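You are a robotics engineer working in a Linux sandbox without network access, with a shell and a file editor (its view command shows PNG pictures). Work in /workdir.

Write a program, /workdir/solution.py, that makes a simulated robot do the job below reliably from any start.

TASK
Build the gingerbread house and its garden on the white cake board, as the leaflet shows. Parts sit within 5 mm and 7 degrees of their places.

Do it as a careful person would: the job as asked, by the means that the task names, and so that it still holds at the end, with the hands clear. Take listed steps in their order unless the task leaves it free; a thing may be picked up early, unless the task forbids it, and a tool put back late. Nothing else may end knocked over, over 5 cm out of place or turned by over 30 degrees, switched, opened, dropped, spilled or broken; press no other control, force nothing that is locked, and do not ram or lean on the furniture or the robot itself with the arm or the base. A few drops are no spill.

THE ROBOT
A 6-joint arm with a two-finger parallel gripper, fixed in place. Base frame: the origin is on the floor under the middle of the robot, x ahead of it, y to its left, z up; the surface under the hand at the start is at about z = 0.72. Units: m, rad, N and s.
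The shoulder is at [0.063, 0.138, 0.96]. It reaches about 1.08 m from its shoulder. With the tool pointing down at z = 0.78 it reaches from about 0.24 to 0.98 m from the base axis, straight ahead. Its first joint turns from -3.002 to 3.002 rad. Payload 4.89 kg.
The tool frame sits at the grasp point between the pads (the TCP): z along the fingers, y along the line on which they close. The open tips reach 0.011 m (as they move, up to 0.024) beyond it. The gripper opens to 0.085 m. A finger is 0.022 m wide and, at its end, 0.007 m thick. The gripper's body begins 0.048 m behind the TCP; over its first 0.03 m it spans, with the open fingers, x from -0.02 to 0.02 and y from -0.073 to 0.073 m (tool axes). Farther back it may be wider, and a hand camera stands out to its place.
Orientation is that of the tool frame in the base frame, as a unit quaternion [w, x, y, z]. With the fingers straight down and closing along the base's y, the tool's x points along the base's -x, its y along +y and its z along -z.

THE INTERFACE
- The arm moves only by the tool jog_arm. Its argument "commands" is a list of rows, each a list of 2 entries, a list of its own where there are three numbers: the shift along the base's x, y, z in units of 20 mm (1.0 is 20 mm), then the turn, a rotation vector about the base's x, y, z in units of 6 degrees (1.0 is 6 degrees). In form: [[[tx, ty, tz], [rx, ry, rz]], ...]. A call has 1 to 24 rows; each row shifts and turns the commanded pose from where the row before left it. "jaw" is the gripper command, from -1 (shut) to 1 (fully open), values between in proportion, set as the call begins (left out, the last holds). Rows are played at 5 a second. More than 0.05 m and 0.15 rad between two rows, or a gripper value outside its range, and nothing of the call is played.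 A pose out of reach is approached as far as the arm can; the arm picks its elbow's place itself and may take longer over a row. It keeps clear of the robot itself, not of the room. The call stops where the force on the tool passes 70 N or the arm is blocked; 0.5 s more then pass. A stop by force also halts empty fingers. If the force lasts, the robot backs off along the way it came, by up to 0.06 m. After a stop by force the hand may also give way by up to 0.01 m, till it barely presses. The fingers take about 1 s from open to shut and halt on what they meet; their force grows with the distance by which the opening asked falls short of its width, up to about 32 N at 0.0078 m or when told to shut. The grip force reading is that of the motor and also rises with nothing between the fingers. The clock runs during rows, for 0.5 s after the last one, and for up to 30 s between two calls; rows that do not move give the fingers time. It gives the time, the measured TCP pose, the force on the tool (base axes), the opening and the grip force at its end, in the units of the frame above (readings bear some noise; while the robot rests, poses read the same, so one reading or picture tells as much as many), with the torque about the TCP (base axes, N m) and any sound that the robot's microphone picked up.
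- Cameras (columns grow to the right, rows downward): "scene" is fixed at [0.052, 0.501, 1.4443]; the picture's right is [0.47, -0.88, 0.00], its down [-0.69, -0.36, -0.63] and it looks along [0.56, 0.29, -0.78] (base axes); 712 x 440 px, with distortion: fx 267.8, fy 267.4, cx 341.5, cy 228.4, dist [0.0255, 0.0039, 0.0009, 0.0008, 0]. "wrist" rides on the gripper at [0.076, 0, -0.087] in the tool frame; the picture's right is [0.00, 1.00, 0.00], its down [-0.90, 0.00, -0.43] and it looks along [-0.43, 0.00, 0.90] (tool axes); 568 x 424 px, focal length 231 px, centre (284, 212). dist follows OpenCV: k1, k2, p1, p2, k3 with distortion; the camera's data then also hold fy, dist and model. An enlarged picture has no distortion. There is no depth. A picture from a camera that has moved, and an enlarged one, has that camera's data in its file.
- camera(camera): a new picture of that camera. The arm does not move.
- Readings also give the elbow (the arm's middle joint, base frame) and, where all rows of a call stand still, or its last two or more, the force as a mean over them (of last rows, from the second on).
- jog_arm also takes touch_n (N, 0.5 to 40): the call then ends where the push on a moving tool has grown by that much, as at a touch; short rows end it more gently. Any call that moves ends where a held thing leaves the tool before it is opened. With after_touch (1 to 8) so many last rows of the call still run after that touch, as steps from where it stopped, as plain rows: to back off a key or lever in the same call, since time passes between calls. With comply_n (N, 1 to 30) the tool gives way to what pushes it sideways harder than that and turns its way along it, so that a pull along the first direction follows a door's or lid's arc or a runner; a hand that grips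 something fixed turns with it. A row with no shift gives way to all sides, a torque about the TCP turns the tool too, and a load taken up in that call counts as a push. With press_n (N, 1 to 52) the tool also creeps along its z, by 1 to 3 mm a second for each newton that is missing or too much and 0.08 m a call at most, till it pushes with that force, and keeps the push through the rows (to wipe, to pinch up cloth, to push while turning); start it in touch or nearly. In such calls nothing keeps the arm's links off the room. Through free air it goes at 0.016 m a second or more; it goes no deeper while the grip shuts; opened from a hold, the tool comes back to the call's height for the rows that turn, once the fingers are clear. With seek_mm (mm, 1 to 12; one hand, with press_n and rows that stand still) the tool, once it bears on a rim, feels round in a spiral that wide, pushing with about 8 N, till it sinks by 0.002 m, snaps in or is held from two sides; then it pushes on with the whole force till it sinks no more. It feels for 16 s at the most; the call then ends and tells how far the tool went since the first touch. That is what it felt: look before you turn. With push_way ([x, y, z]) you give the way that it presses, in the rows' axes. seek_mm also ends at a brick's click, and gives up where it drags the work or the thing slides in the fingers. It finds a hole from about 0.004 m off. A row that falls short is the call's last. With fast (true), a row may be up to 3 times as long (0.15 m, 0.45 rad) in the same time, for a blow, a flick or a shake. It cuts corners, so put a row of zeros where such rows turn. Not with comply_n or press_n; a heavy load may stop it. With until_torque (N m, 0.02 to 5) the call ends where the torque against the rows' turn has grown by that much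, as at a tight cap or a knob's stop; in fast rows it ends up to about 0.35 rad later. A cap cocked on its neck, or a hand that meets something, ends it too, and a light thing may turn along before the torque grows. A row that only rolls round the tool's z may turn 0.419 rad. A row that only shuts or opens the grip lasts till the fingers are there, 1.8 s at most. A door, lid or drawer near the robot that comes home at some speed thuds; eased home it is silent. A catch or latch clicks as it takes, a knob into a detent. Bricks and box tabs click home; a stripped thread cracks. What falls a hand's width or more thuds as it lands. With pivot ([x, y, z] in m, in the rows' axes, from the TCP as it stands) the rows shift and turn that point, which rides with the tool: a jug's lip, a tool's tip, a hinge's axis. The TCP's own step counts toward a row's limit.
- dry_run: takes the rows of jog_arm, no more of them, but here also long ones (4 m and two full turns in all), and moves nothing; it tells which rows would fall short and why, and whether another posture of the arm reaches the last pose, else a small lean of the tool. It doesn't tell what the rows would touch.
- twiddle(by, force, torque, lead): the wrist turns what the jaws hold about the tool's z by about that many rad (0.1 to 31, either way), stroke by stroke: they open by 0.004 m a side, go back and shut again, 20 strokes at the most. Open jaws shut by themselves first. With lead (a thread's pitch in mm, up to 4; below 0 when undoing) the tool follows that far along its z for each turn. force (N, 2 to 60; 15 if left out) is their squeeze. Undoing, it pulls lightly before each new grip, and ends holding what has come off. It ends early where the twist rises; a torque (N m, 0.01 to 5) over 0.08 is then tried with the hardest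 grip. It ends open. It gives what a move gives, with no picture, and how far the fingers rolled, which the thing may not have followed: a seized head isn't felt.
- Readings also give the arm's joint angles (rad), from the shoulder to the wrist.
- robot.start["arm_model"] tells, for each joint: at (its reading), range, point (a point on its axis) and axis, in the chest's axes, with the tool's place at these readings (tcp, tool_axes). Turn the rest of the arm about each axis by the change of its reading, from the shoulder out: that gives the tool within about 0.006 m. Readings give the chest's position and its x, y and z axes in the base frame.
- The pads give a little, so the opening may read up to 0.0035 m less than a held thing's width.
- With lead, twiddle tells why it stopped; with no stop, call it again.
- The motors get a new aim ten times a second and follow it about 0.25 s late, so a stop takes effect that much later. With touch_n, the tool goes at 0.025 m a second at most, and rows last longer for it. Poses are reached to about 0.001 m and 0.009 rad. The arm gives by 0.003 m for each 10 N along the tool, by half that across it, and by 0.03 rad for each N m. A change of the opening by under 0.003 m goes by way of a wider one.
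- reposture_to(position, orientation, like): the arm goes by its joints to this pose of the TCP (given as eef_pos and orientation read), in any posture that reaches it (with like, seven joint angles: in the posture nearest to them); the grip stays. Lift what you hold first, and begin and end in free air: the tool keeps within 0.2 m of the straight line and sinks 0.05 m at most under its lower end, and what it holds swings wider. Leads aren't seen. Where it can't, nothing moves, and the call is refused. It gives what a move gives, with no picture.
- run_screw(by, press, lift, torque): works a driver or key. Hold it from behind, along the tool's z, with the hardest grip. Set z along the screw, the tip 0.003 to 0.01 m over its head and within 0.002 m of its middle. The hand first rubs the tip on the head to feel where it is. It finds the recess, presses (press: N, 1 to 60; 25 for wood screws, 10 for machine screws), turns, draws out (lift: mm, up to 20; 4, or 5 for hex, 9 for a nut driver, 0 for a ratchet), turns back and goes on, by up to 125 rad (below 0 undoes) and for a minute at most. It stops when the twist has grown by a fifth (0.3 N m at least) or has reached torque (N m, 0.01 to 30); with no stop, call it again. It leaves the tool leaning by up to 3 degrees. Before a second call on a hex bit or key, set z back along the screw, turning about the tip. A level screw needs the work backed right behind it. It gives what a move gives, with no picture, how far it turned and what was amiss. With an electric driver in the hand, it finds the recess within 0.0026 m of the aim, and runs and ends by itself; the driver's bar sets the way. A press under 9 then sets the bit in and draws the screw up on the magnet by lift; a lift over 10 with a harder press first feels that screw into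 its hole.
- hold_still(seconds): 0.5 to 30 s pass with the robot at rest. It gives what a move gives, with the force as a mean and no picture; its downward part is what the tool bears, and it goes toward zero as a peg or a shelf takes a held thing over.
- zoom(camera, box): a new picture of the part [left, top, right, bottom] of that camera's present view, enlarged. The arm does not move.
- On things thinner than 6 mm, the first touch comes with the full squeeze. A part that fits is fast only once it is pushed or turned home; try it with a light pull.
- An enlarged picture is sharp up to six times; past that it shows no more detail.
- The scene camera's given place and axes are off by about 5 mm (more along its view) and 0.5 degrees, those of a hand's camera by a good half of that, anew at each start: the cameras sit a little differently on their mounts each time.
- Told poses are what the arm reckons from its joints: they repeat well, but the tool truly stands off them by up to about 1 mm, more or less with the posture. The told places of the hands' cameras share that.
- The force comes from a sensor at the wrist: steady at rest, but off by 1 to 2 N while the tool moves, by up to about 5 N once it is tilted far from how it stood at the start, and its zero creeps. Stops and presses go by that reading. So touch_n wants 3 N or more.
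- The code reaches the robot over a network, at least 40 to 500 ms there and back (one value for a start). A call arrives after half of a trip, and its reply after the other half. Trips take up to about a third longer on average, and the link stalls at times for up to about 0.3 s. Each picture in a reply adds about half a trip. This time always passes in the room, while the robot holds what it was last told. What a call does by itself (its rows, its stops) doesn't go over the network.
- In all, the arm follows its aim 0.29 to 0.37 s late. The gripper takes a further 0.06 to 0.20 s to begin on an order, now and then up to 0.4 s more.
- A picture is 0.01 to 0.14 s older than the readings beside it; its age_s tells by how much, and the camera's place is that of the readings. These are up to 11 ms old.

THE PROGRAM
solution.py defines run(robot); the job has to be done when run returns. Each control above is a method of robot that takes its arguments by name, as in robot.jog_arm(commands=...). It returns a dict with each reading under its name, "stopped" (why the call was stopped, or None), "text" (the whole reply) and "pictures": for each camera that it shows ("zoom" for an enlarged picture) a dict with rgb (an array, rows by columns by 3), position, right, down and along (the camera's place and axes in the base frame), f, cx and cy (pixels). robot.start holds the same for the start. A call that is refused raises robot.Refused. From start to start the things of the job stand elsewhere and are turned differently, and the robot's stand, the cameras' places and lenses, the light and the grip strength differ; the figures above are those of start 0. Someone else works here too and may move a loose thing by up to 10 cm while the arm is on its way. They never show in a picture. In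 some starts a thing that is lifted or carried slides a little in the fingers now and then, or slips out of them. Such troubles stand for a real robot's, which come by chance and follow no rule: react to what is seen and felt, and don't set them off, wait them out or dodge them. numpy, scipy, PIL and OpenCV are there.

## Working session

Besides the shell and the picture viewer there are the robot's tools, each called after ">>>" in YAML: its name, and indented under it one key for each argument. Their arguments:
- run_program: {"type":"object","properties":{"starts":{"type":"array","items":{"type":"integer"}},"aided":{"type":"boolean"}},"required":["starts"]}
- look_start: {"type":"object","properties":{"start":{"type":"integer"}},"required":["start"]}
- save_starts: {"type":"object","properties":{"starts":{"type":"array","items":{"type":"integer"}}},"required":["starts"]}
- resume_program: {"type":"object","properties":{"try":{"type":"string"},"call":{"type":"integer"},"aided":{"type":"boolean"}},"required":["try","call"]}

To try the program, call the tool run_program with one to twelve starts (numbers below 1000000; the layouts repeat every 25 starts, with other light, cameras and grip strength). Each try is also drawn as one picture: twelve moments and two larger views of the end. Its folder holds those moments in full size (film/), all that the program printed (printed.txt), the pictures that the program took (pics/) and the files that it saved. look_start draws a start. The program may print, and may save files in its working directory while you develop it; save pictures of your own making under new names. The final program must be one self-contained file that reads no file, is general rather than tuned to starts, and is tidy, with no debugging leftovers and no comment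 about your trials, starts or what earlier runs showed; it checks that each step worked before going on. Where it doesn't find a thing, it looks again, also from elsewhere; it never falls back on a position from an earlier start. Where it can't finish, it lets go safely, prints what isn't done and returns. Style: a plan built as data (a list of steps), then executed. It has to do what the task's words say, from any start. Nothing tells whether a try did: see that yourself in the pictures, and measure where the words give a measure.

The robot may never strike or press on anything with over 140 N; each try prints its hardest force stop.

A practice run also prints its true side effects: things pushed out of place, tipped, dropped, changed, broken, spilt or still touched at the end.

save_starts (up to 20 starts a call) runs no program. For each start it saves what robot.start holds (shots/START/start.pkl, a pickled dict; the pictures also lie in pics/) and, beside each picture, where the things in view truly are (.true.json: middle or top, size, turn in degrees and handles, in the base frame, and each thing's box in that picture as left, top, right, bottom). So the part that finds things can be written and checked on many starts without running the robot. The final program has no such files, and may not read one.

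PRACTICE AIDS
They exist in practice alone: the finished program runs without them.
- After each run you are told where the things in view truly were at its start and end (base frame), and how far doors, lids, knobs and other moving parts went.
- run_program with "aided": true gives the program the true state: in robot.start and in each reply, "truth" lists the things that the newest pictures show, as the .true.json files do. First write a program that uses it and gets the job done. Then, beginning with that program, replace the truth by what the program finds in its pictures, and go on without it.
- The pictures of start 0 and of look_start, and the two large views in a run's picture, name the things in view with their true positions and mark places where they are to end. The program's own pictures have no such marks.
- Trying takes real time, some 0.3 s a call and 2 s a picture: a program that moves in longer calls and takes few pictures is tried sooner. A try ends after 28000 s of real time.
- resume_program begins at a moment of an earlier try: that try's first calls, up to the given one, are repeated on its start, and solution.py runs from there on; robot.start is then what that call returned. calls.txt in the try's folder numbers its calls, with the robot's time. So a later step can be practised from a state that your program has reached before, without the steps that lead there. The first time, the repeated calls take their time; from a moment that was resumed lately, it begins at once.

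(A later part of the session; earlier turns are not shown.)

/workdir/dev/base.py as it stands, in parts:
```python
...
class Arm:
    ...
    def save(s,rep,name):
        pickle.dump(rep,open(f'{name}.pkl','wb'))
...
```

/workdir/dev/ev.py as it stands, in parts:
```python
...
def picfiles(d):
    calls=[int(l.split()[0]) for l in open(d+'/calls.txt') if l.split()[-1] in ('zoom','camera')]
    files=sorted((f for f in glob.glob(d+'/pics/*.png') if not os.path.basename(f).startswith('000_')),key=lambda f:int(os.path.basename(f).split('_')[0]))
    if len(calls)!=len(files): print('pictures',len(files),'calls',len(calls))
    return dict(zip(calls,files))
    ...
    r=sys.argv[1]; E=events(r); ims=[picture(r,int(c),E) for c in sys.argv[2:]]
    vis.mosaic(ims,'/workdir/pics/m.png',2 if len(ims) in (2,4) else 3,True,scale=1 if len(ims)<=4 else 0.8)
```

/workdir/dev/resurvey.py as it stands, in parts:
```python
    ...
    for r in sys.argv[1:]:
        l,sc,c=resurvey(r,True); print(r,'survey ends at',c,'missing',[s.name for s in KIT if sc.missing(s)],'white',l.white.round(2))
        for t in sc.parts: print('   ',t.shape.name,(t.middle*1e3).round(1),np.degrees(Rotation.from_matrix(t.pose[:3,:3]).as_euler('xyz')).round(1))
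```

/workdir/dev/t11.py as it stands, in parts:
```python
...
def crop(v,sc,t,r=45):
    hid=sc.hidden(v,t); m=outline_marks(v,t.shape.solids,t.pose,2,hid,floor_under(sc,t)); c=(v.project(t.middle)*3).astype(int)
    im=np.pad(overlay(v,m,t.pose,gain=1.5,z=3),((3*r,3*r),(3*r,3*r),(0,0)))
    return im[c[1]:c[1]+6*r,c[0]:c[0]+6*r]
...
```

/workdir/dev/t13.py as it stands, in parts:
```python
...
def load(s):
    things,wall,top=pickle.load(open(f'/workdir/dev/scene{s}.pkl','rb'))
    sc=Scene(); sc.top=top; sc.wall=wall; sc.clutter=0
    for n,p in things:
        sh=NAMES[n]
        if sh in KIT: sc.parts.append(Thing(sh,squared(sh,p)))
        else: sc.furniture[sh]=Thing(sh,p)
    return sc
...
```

View /workdir/pics/ends0.png

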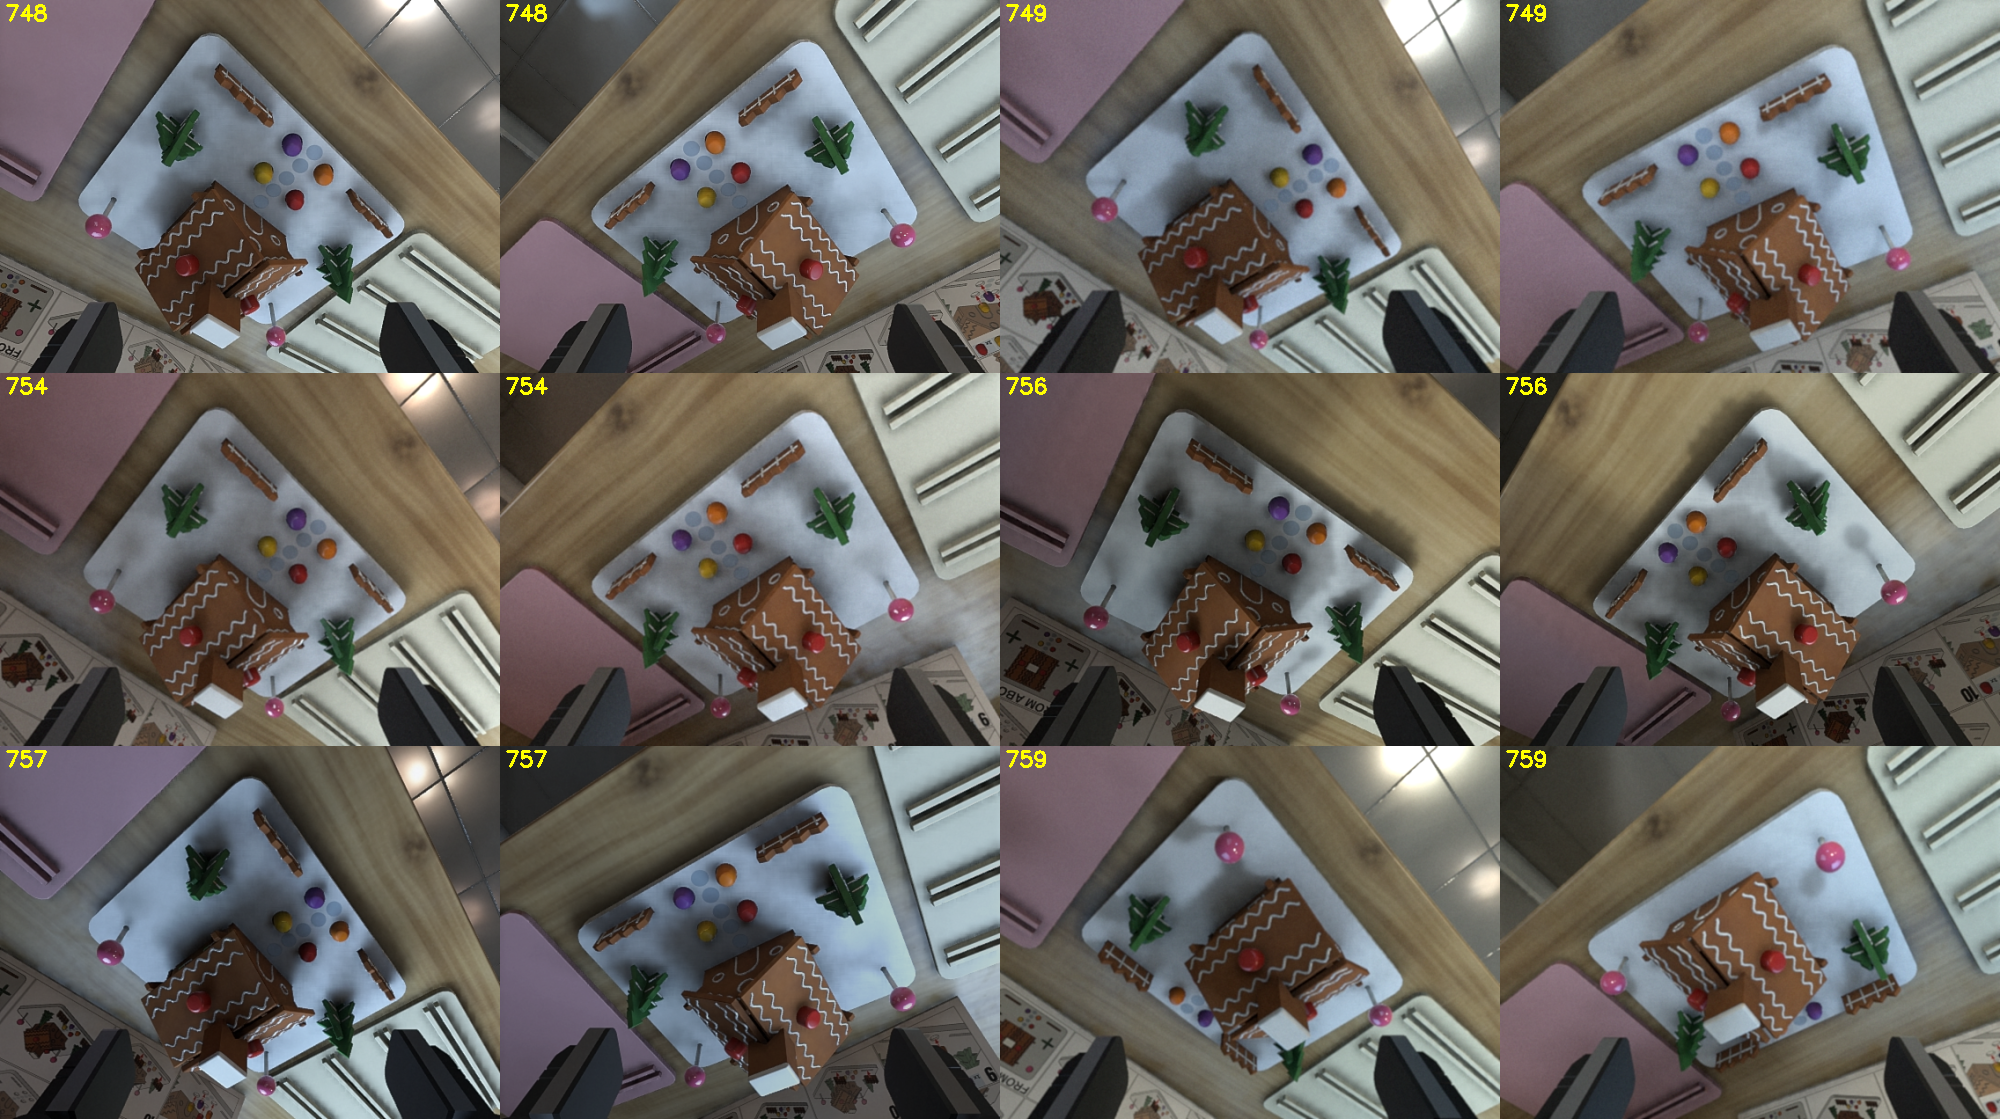

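View /workdir/pics/ends1.png

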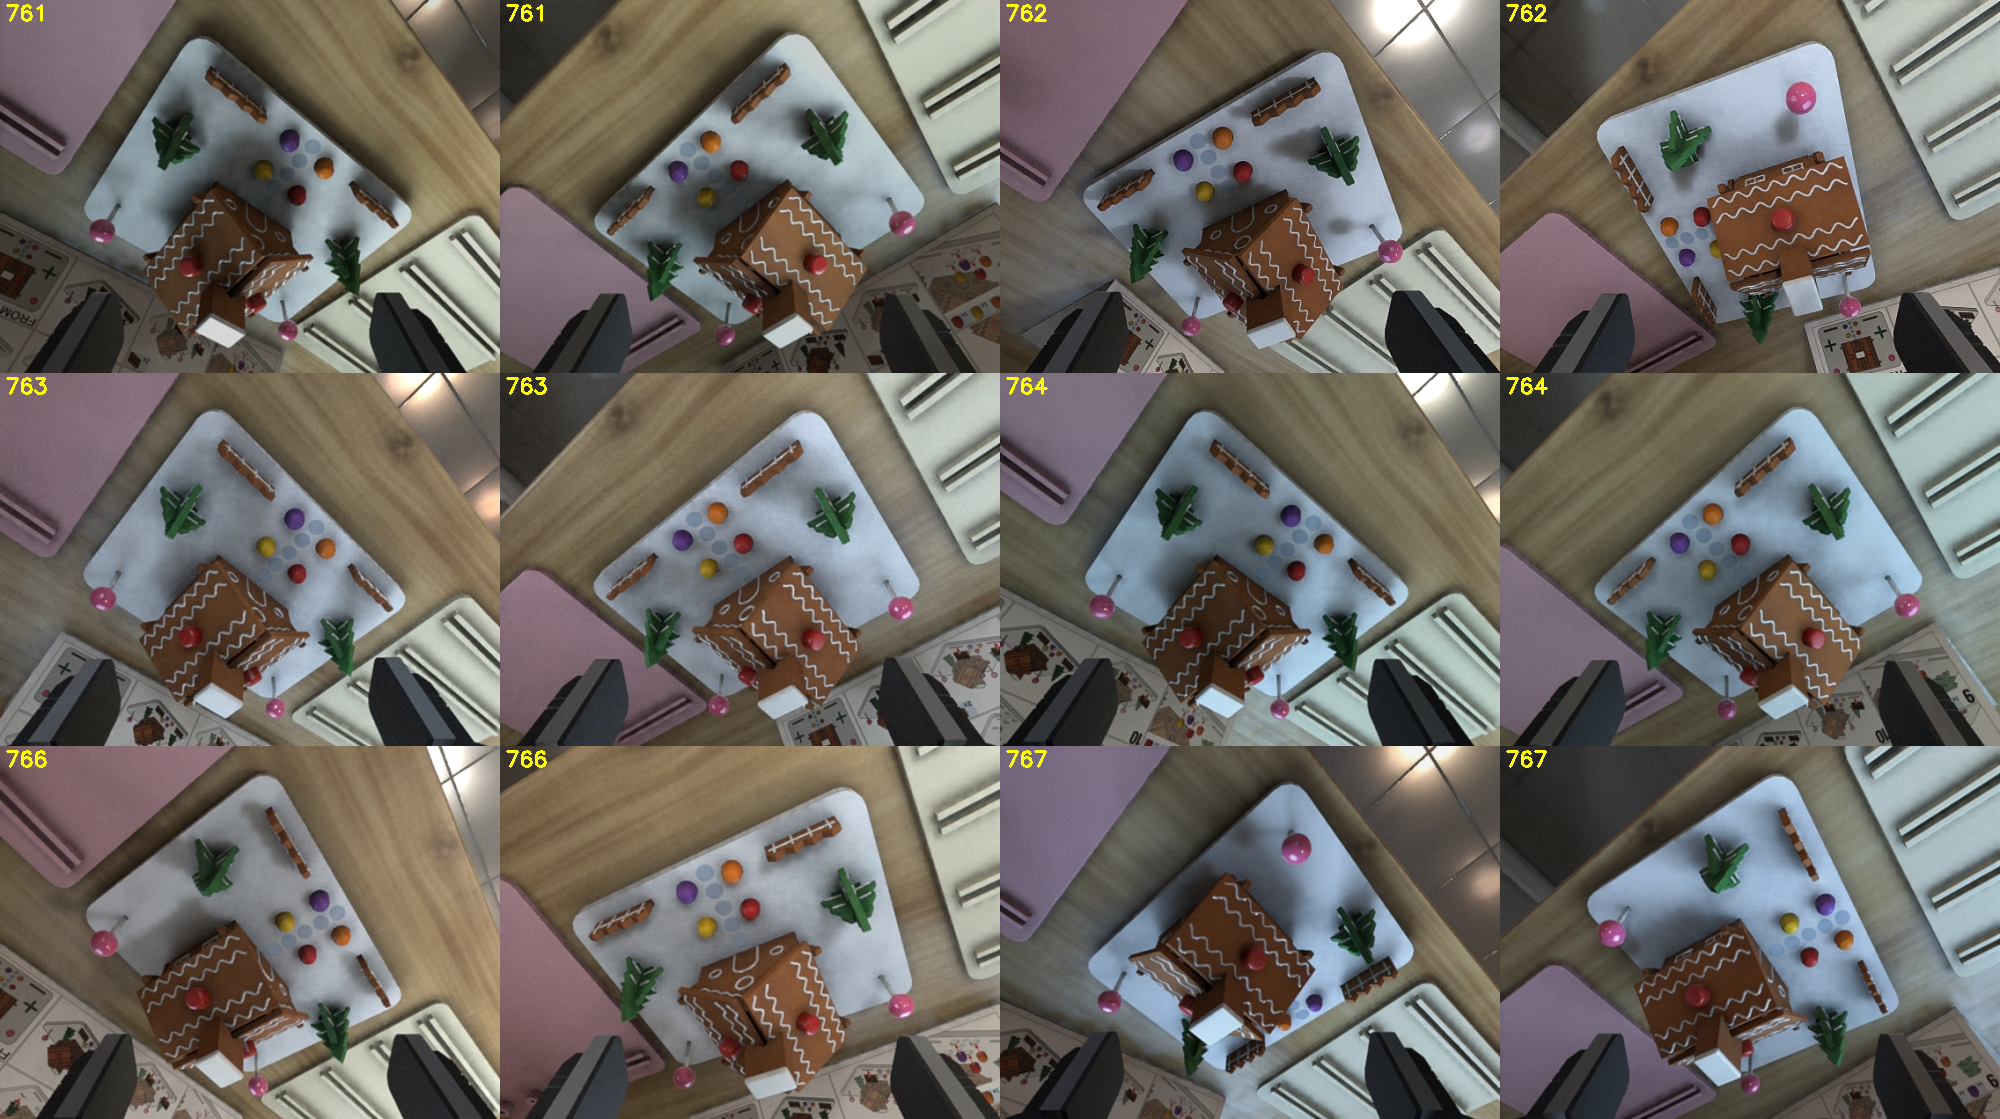

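```bash
cd /workdir/dev && export PYTHONPATH=.:$PYTHONPATH; cat > relook.py <<'E'
"""searches (pairs of views at a dip of 55 degrees) after the survey, with the pictures round them"""
from ev import *
rows=[]
for d in sorted(glob.glob(f'/workdir/runs/{sys.argv[1]}_start*')):
    pf=picfiles(d); cs=sorted(pf); J=[json.load(open(pf[c][:-4]+'.json')) for c in cs]
    dip=[np.degrees(np.arcsin(-j['along'][2])) for j in J]
    first=next(i for i in range(1,len(cs)) if cs[i]-cs[i-1]>=4 and cs[i]>30)
    hit=[i for i in range(first,len(cs)-3) if all(abs(dip[k]-55)<0.9 for k in (i,i+1)) and cs[i+1]-cs[i]<=3]
    hit=[i for i in hit if i-1 not in hit]
    print(d[-3:],'pictures',len(cs),'survey ends',cs[first-2],'searches at',[cs[i] for i in hit])
    for i in hit:
        ims=[]
        for k in range(i-4,i+4):
            im=cv2.imread(pf[cs[k]]); im=np.clip(im*np.clip(150/np.percentile(im.mean(2),75),1,2.5),0,255).astype(np.uint8)
            im=cv2.resize(im,(200,150),interpolation=cv2.INTER_AREA); cv2.putText(im,f'{d[-3:]} c{cs[k]}',(3,14),0,0.5,(0,255,255),1); ims.append(im)
        rows.append(np.hstack(ims))
d='/workdir/runs/038_start759'; pf=picfiles(d); cs=sorted(pf)
red=[c for c in cs[-45:] if abs(np.degrees(np.arcsin(-json.load(open(pf[c][:-4]+'.json'))['along'][2])))>0 and c-cs[cs.index(c)-1]>=8][:8]
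ims=[cv2.resize(cv2.imread(pf[c]),(200,150),interpolation=cv2.INTER_AREA) for c in red]
for im,c in zip(ims,red): cv2.putText(im,f'759 c{c}',(3,14),0,0.5,(0,255,255),1)
rows.append(np.hstack(ims+[ims[0]*0]*(8-len(ims))))
cv2.imwrite('/workdir/pics/m.png',np.vstack(rows))
E
python3 relook.py 038
```

```text
748 pictures 137 survey ends 32 searches at [458, 474, 498]
749 pictures 136 survey ends 40 searches at [266, 506]
754 pictures 137 survey ends 32 searches at [70, 170, 460, 488]
756 pictures 121 survey ends 32 searches at [434]
757 pictures 144 survey ends 86 searches at [127, 459, 486]
759 pictures 129 survey ends 36 searches at [169, 188, 496]
761 pictures 130 survey ends 40 searches at [79, 455]
762 pictures 131 survey ends 32 searches at [425, 453]
763 pictures 122 survey ends 32 searches at [440, 467, 492, 521]
764 pictures 126 survey ends 36 searches at [458, 482]
766 pictures 136 survey ends 32 searches at [515]
767 pictures 144 survey ends 66 searches at [219, 466, 494]
```

View /workdir/pics/m.png

```text
read_image /workdir/pics/m.png failed: ret.returncode=1, ret.stderr=b'convert: the picture is 1600x4650 pixels; each side may be at most 4096\n'
```

```bash
cd /workdir && cmp solution.py old/solution_038_pure.py && echo same && python3 -c "
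from PIL import Image
im=Image.open('pics/m.png'); print(im.size)
W,H=im.size
n=4
rows=H//150
per=(rows+n-1)//n
for i in range(n):
    im.crop((0,i*per*150,W,min(H,(i+1)*per*150))).save(f'pics/m_part{i}.png')
print(rows,per)
"; ls; cat dev/relook.py; ls -d */038* | head -20
```

```text
same
(1600, 4650)
31 8
dev
old
pics
runs
shots
show_truth.py
solution.py
src
start0
"""searches (pairs of views at a dip of 55 degrees) after the survey, with the pictures round them"""
from ev import *
rows=[]
for d in sorted(glob.glob(f'/workdir/runs/{sys.argv[1]}_start*')):
    pf=picfiles(d); cs=sorted(pf); J=[json.load(open(pf[c][:-4]+'.json')) for c in cs]
    dip=[np.degrees(np.arcsin(-j['along'][2])) for j in J]
    first=next(i for i in range(1,len(cs)) if cs[i]-cs[i-1]>=4 and cs[i]>30)
    hit=[i for i in range(first,len(cs)-3) if all(abs(dip[k]-55)<0.9 for k in (i,i+1)) and cs[i+1]-cs[i]<=3]
    hit=[i for i in hit if i-1 not in hit]
    print(d[-3:],'pictures',len(cs),'survey ends',cs[first-2],'searches at',[cs[i] for i in hit])
    for i in hit:
        ims=[]
        for k in range(i-4,i+4):
            im=cv2.imread(pf[cs[k]]); im=np.clip(im*np.clip(150/np.percentile(im.mean(2),75),1,2.5),0,255).astype(np.uint8)
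            im=cv2.resize(im,(200,150),interpolation=cv2.INTER_AREA); cv2.putText(im,f'{d[-3:]} c{cs[k]}',(3,14),0,0.5,(0,255,255),1); ims.append(im)
        rows.append(np.hstack(ims))
d='/workdir/runs/038_start759'; pf=picfiles(d); cs=sorted(pf)
red=[c for c in cs[-45:] if abs(np.degrees(np.arcsin(-json.load(open(pf[c][:-4]+'.json'))['along'][2])))>0 and c-cs[cs.index(c)-1]>=8][:8]
ims=[cv2.resize(cv2.imread(pf[c]),(200,150),interpolation=cv2.INTER_AREA) for c in red]
for im,c in zip(ims,red): cv2.putText(im,f'759 c{c}',(3,14),0,0.5,(0,255,255),1)
rows.append(np.hstack(ims+[ims[0]*0]*(8-len(ims))))
cv2.imwrite('/workdir/pics/m.png',np.vstack(rows))
runs/038_start748
runs/038_start749
runs/038_start754
runs/038_start756
runs/038_start757
runs/038_start759
runs/038_start761
runs/038_start762
runs/038_start763
runs/038_start764
runs/038_start766
runs/038_start767
```

View /workdir/pics/m_part0.png

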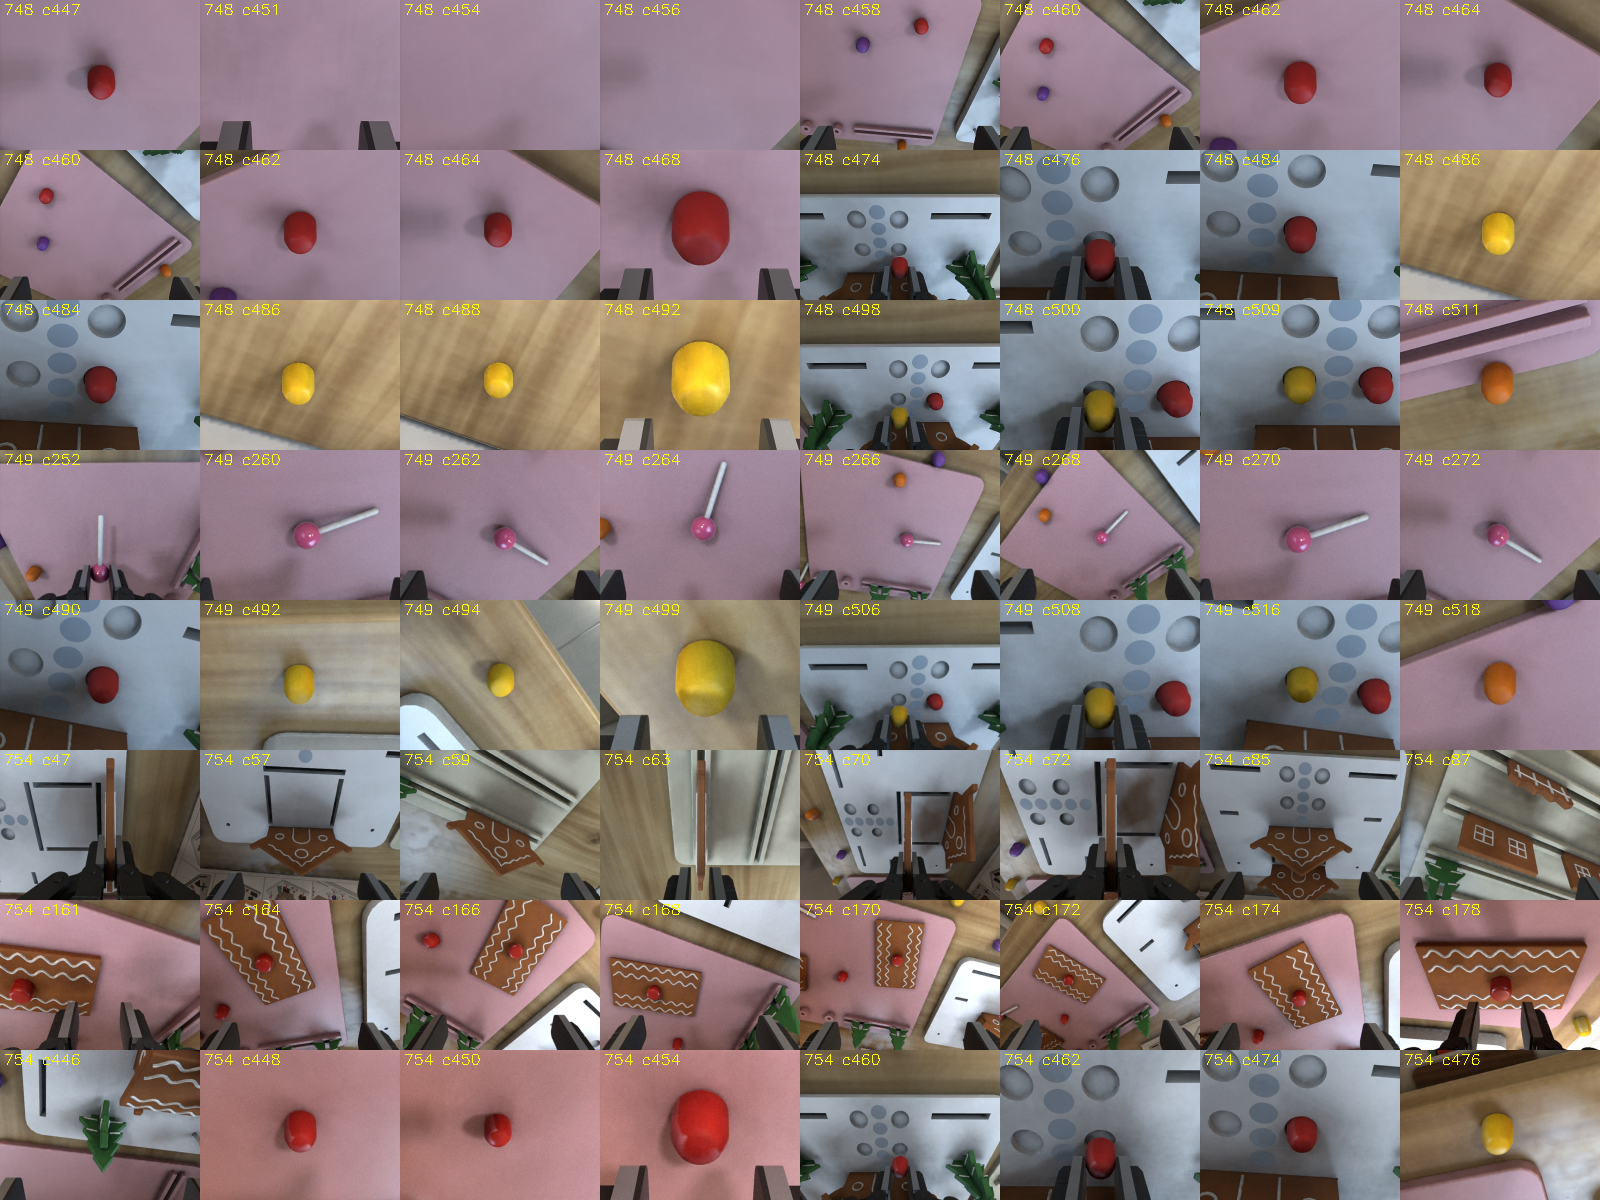

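View /workdir/pics/m_part1.png

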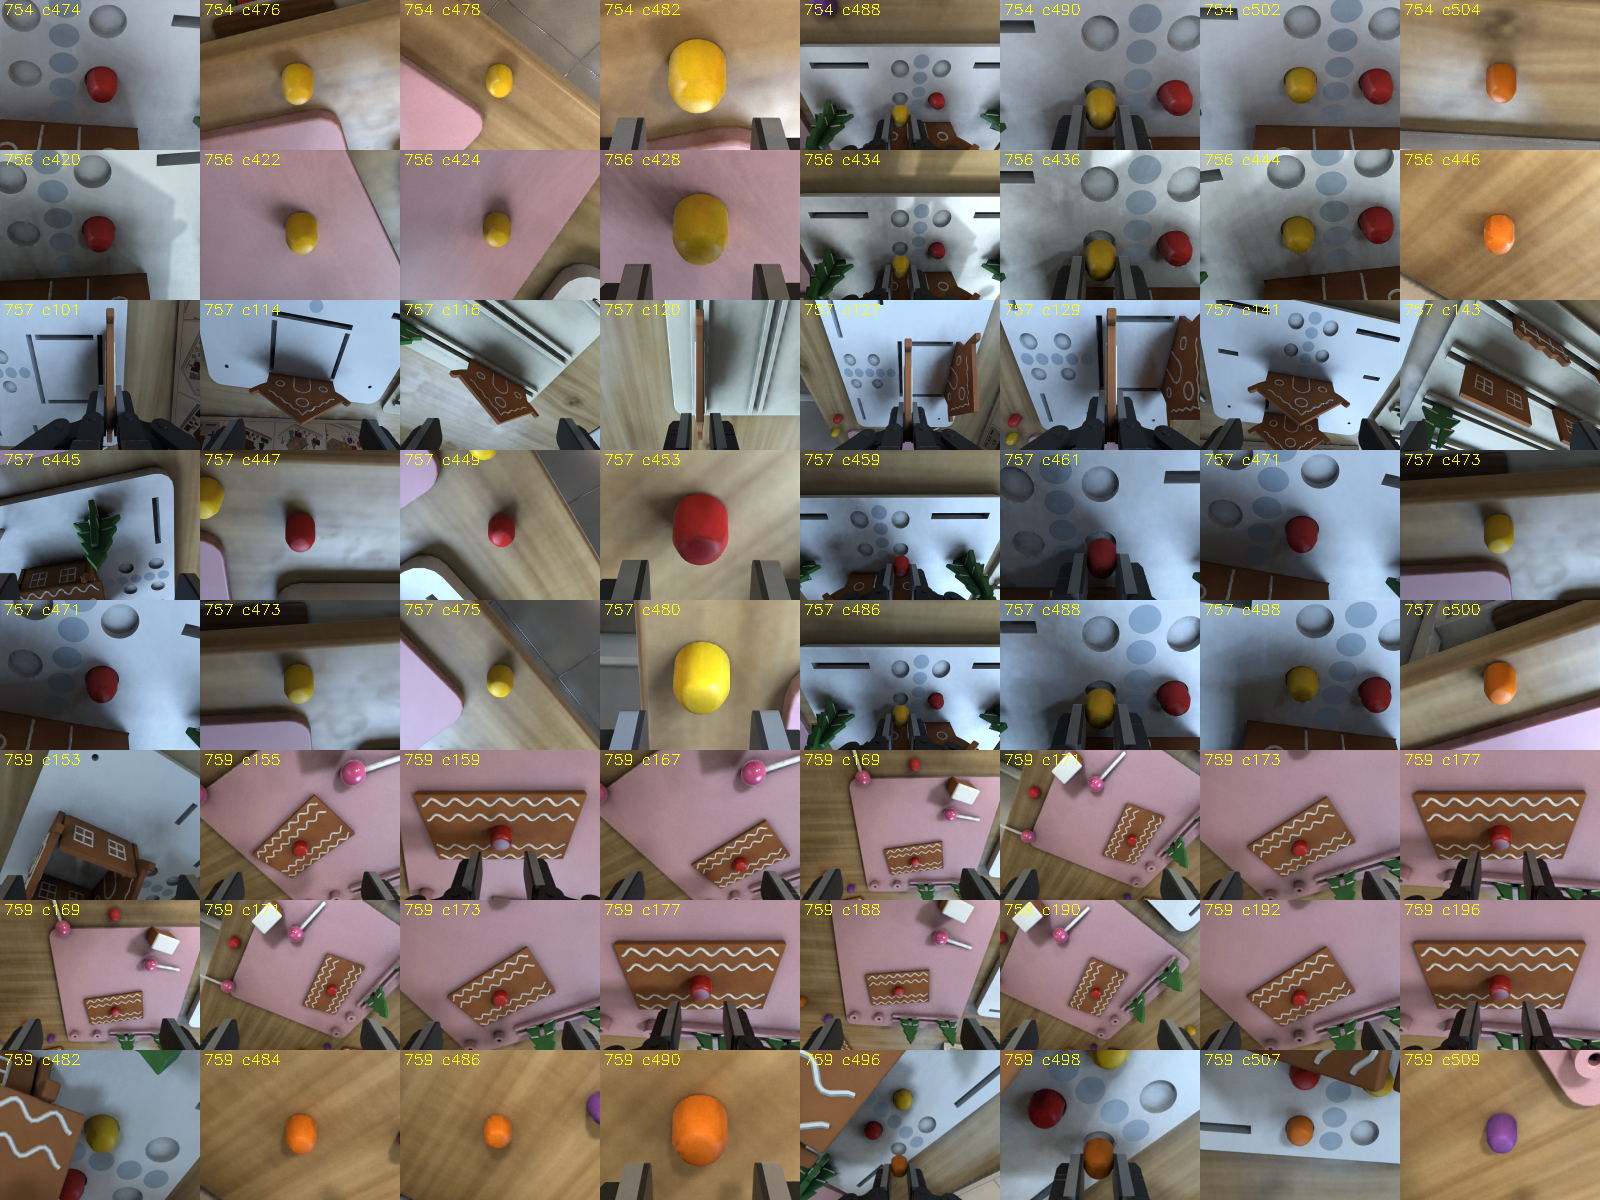

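View /workdir/pics/m_part2.png

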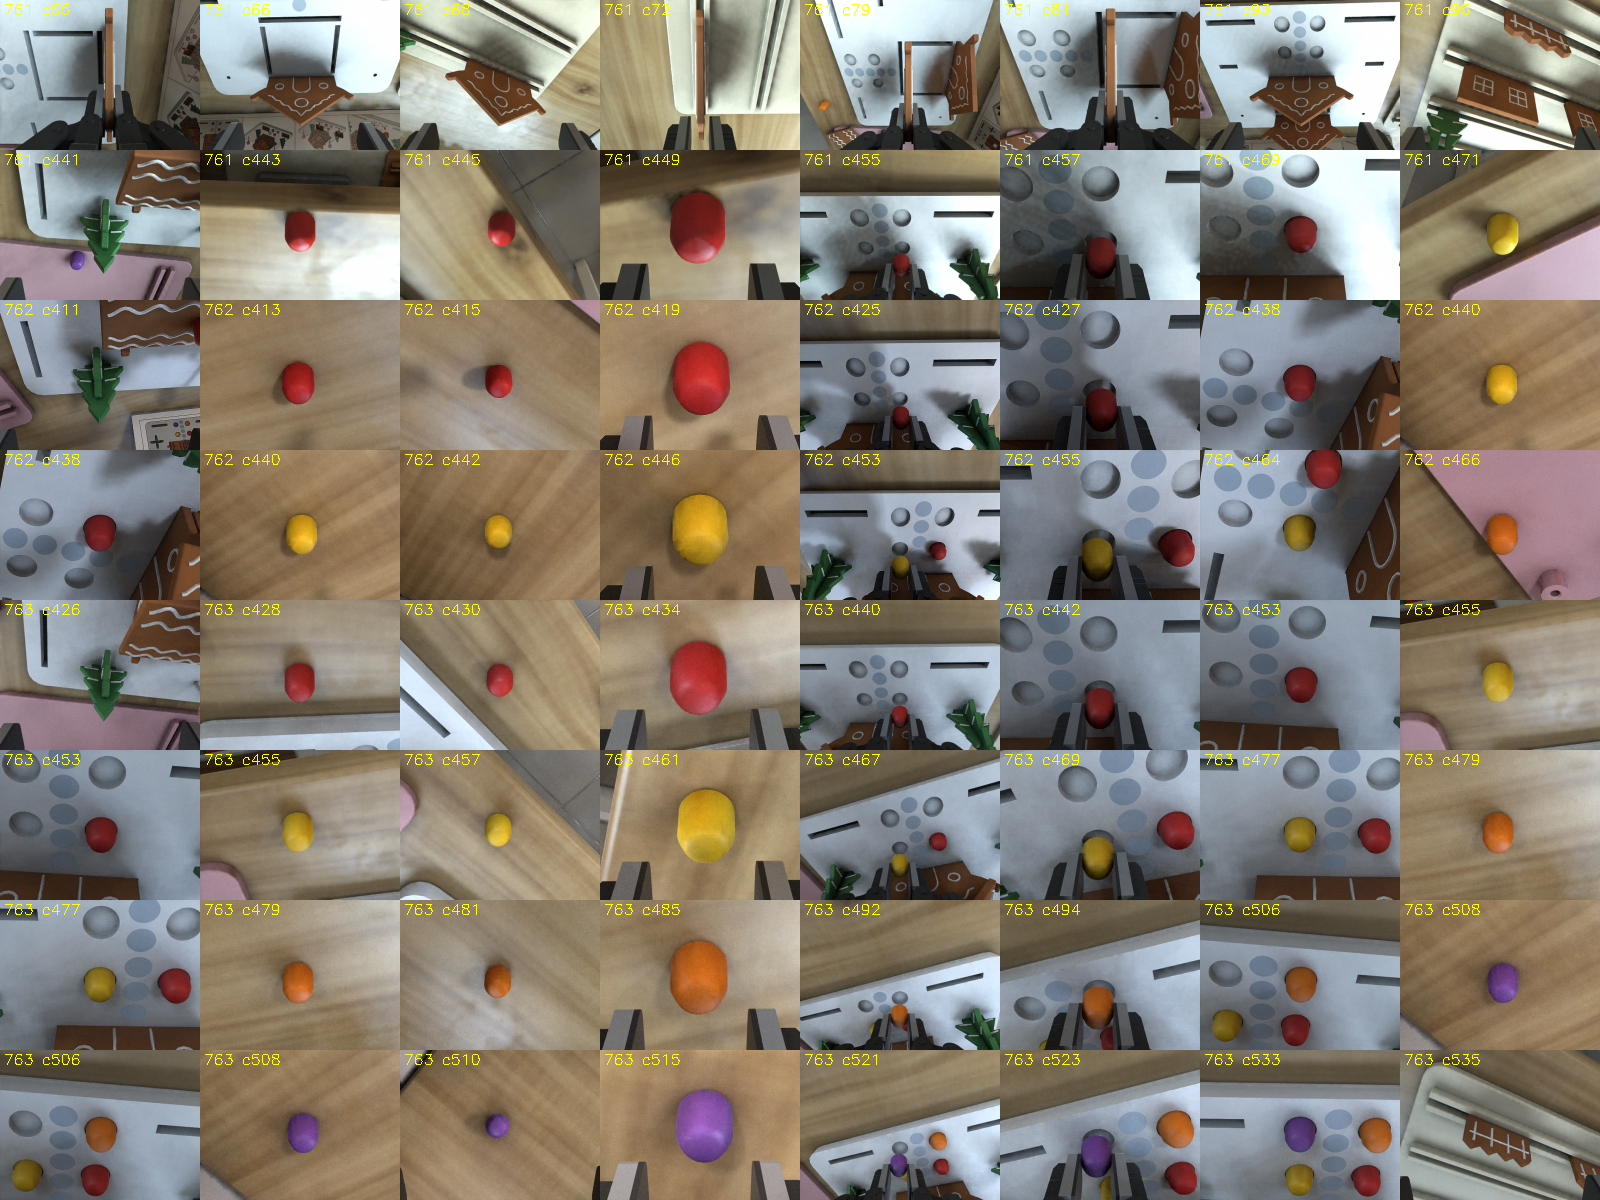

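View /workdir/pics/m_part3.png

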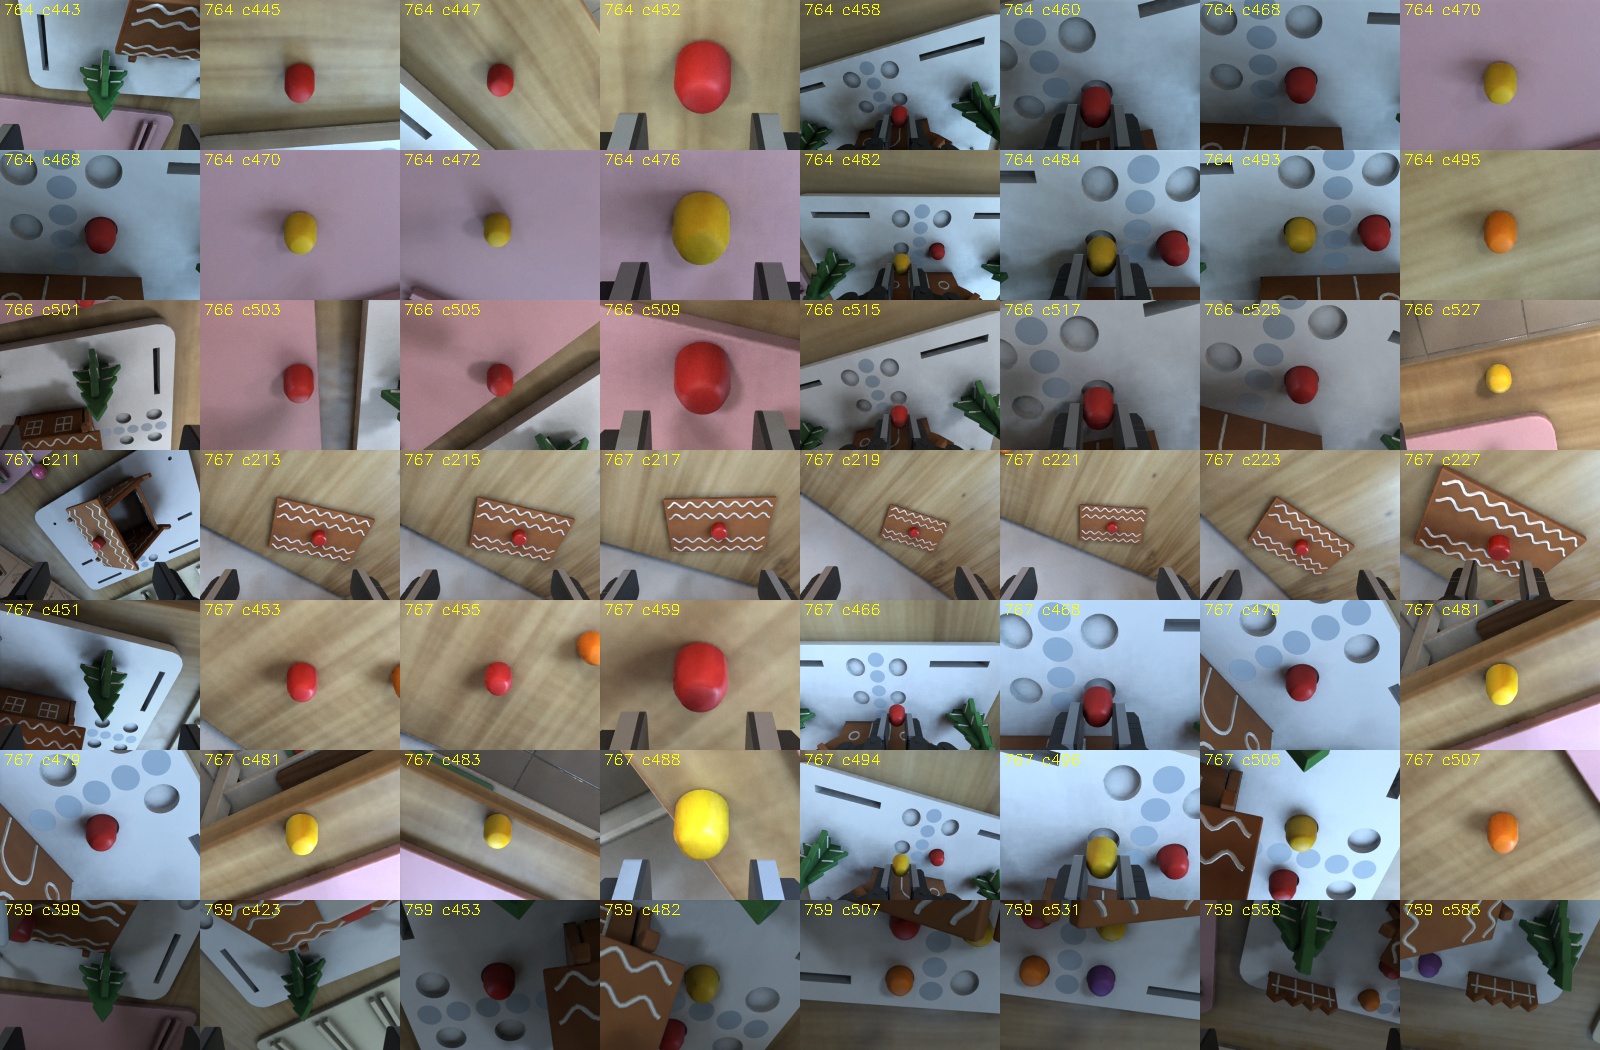

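```bash
cd /workdir && for d in runs/038_start*; do echo "== $d"; cat $d/printed.txt | head -30; done; ls runs/038_start748; head -30 runs/038_start748/calls.txt
```

```text
== runs/038_start748
The house and its garden are built.
== runs/038_start749
The house and its garden are built.
== runs/038_start754
The house and its garden are built.
== runs/038_start756
The house and its garden are built.
== runs/038_start757
The house and its garden are built.
== runs/038_start759
The house and its garden are built.
== runs/038_start761
The house and its garden are built.
== runs/038_start762
The house and its garden are built.
== runs/038_start763
The house and its garden are built.
== runs/038_start764
The house and its garden are built.
== runs/038_start766
The house and its garden are built.
== runs/038_start767
The house and its garden are built.
calls.txt
film
film.png
pics
printed.txt
solution.py
1 3.0 s jog_arm
2 3.1 s camera
3 5.7 s jog_arm
4 5.9 s camera
5 8.4 s jog_arm
6 8.6 s camera
7 11.1 s jog_arm
8 11.3 s camera
9 19.1 s jog_arm
10 19.3 s zoom
11 22.0 s jog_arm
12 22.2 s zoom
13 24.9 s jog_arm
14 25.1 s zoom
15 27.9 s jog_arm
16 28.0 s zoom
17 30.8 s jog_arm
18 30.9 s zoom
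19 40.2 s jog_arm
20 40.4 s zoom
21 42.9 s jog_arm
22 43.1 s zoom
23 46.5 s jog_arm
24 46.6 s zoom
25 49.2 s jog_arm
26 49.4 s zoom
27 51.5 s jog_arm
28 51.7 s zoom
29 54.2 s jog_arm
30 54.4 s zoom
```

```bash
cd /workdir && echo 749; sed -n 246,262p runs/038_start749/calls.txt; echo 759; sed -n 157,198p runs/038_start759/calls.txt; for d in runs/038_start*; do echo $d $(wc -l < $d/calls.txt) $(tail -1 $d/calls.txt); done; grep -n "^def \|^class \|    def " solution.py | sed -n 1,260p | awk -F'[(:]' '{printf "%s:%s; ", $1,$2}'
```

```text
749
246 541.6 s zoom
247 542.9 s jog_arm
248 545.2 s jog_arm
249 546.7 s jog_arm
250 548.7 s jog_arm
251 552.6 s jog_arm
252 552.8 s zoom
253 557.9 s jog_arm
254 559.6 s jog_arm
255 562.9 s jog_arm
256 564.4 s jog_arm
257 566.1 s jog_arm
258 570.2 s jog_arm
259 572.1 s jog_arm
260 572.4 s zoom
261 575.8 s jog_arm
262 576.0 s zoom
759
157 324.0 s jog_arm
158 327.0 s jog_arm
159 327.1 s zoom
160 328.2 s jog_arm
161 330.3 s jog_arm
162 331.8 s jog_arm
163 333.1 s jog_arm
164 334.4 s jog_arm
165 337.5 s jog_arm
166 339.3 s jog_arm
167 339.4 s zoom
168 341.7 s jog_arm
169 341.8 s zoom
170 344.9 s jog_arm
171 345.1 s zoom
172 347.7 s jog_arm
173 347.8 s zoom
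174 352.2 s jog_arm
175 353.5 s jog_arm
176 356.3 s jog_arm
177 356.4 s zoom
178 357.4 s jog_arm
179 359.5 s jog_arm
180 360.6 s jog_arm
181 362.6 s jog_arm
182 364.8 s jog_arm
183 365.7 s jog_arm
184 367.1 s jog_arm
185 368.6 s jog_arm
186 370.1 s jog_arm
187 371.9 s jog_arm
188 372.0 s zoom
189 375.1 s jog_arm
190 375.2 s zoom
191 377.6 s jog_arm
192 377.7 s zoom
193 381.9 s jog_arm
194 383.3 s jog_arm
195 386.1 s jog_arm
196 386.2 s zoom
197 387.2 s jog_arm
198 389.4 s jog_arm
runs/038_start748 621 621 1287.6 s zoom
runs/038_start749 632 632 1345.4 s zoom
runs/038_start754 640 640 1513.9 s zoom
runs/038_start756 569 569 1334.4 s zoom
runs/038_start757 609 609 1324.1 s zoom
runs/038_start759 589 589 1166.0 s zoom
runs/038_start761 602 602 1175.4 s zoom
runs/038_start762 601 601 1241.4 s zoom
runs/038_start763 594 594 1279.5 s zoom
runs/038_start764 600 600 1169.9 s zoom
runs/038_start766 670 670 1352.1 s zoom
runs/038_start767 615 615 1420.8 s zoom
24:class Trouble; 30:def frame; 38:def shift; 42:def turn; 46:def inverse; 50:def carry; 54:def moved; 58:def nudged; 63:def pivoted; 68:def offset; 74:def unit; 78:def angle_between; 82:def heading; 86:def level; 90:def wrapped; 94:def swing; 99:def scattered; 111:class Solid; 114:    def __init__; 133:    def facing; 136:    def rim; 143:    def paint; 152:    def cloud; 154:        def ticks; 172:def inset; 180:def slab; 187:def upright; 194:def circle; 199:def rectangle; 208:def lathe; 231:def rails; 236:def down_the_middle; 243:class Shape; 250:    def __post_init__; 264:def biscuit; 268:def gumdrop; 311:def resting; 317:def squared; 324:def spins; 332:class Step; 341:def seat; 345:def roof; 350:def tree_tip; 377:def nearest_spin; 384:def error_of; 391:def sits_right; 407:def tip_reach; 413:def gripper_balls; 432:def hand_balls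; 446:def skeleton; 461:def joints_for; 499:def tint_table; 511:def tint_of; 516:def softly; 520:class Lens; 523:    def __init__; 527:    def note_mount; 531:    def kinship; 536:    def glare; 541:class View; 544:    def __init__; 553:    def pose; 557:    def tool; 560:    def pixels; 563:    def project; 566:    def scale; 570:    def rays; 574:    def on_plane; 578:    def blank; 581:    def hand_mask; 593:    def read; 598:    def at; 603:    def holds; 606:    def shows; 623:    def silhouette; 636:class Marks; 644:    def errors; 648:def spread; 659:def find_edges; 682:def colour_judge; 684:    def judge; 700:def darker_inside; 704:def any_step; 709:def trimming_judge; 711:    def judge; 717:def nearer; 722:def unhidden; 727:def outline_marks; 745:def rim_marks; 752:def board_marks; 762:class Fit; 769:    def share; 773:    def merit; 776:    def good; 780:def fit; 809:def slack_of; 814:def fit_shape; 815:    def marker; 821:def fit_board; 822:    def marker; 829:def step_between; 834:def stepped; 838:def line; 845:def sweep; 860:class Arm; 863:    def __init__; 868:    def note; 875:    def follow; 888:    def nearest_on; 892:    def go; 895:    def trim; 900:    def grip; 903:    def ready; 908:    def picture; 925:def jaw_for; 929:def looking; 942:class Thing; 948:    def middle; 952:    def corners; 956:    def upright; 960:    def standing; 964:    def gaps_to; 968:def slab_gaps; 975:class Scene; 981:    def __init__; 985:    def board; 989:    def table; 996:    def missing; 999:    def loose; 1002:    def admits; 1006:    def add; 1012:    def move_board; 1018:    def ground; 1028:    def hidden; 1043:def in_front; 1054:class Obstacles; 1057:    def __init__; 1063:    def gaps; 1072:    def masked; 1080:    def room; 1100:    def clear; 1103:    def lift_to_clear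; 1109:    def climb; 1118:    def route; 1133:def raised; 1144:class Field; 1147:    def __init__; 1162:    def slice; 1174:    def layer; 1181:    def scan; 1204:def along; 1211:def disc; 1215:def patch_at; 1219:def find_board; 1231:def white_of; 1238:def calibrate; 1243:    def misfits; 1254:def find_tray; 1277:def landmarks; 1291:def find_leaflet; 1313:def find_wall; 1328:def pattern; 1344:def with_stick; 1346:    def marker; 1367:def floor_under; 1375:def fill_of; 1389:def refit; 1405:def end_for_end; 1412:def over_the_edge; 1418:def abreast; 1423:def other_poses; 1449:def corners_in_sight; 1456:def edge_steps; 1477:def slide_of; 1497:def stick_ends; 1506:def fit_held; 1511:    def fitted; 1537:def candidates; 1565:def search; 1586:class Surveyor; 1589:    def __init__; 1593:    def travel; 1602:    def look; 1625:    def looks; 1633:    def first_sight_of_board; 1647:    def survey; 1675:    def follow_board; 1685:    def sight_board; 1692:    def furnish; 1706:    def find_parts; 1715:    def hunt; 1728:    def search_round; 1735:    def lose; 1740:    def sight; 1763:class Pinch; 1775:    def __post_init__; 1788:def by_the_faces; 1793:def by_the_edges; 1815:class Transfer; 1828:def pads_on; 1845:def stand_off; 1852:def with_sag; 1857:def stances; 1862:def settled; 1869:def strain; 1880:def remembered; 1882:    def answer; 1890:class Planner; 1893:    def __init__; 1898:    def toll; 1903:    def possible; 1908:    def room; 1916:    def passable; 1924:    def ranked_grasps; 1938:    def best_transfer; 1962:    def parking_places; 1978:    def next_transfer; 2005:class Load; 2014:    def points; 2018:    def room; 2022:    def stood; 2027:def free_ways; 2034:class Handler; 2037:    def __init__; 2042:    def held; 2046:    def ways; 2051:    def tool_for; 2054:    def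 holds; 2057:    def take; 2088:    def sight_load; 2099:    def hidden; 2107:    def vantage; 2113:        def room; 2121:    def lower; 2129:    def steer; 2146:    def height_over; 2149:    def tuck_in; 2153:        def corner; 2176:    def feel_in; 2203:    def slide_along_sight; 2209:    def release; 2219:    def place_of_return; 2229:    def put_back; 2239:    def recover; 2258:class Builder; 2261:    def __init__; 2265:    def goal_of; 2268:    def build; 2284:    def attempt; 2298:    def found_in_place; 2304:    def choose; 2323:    def squared_to; 2330:    def park; 2341:    def insert; 2358:    def sight_goal; 2379:    def track_board; 2388:    def check; 2405:    def look_over; 2419:def run; 
```

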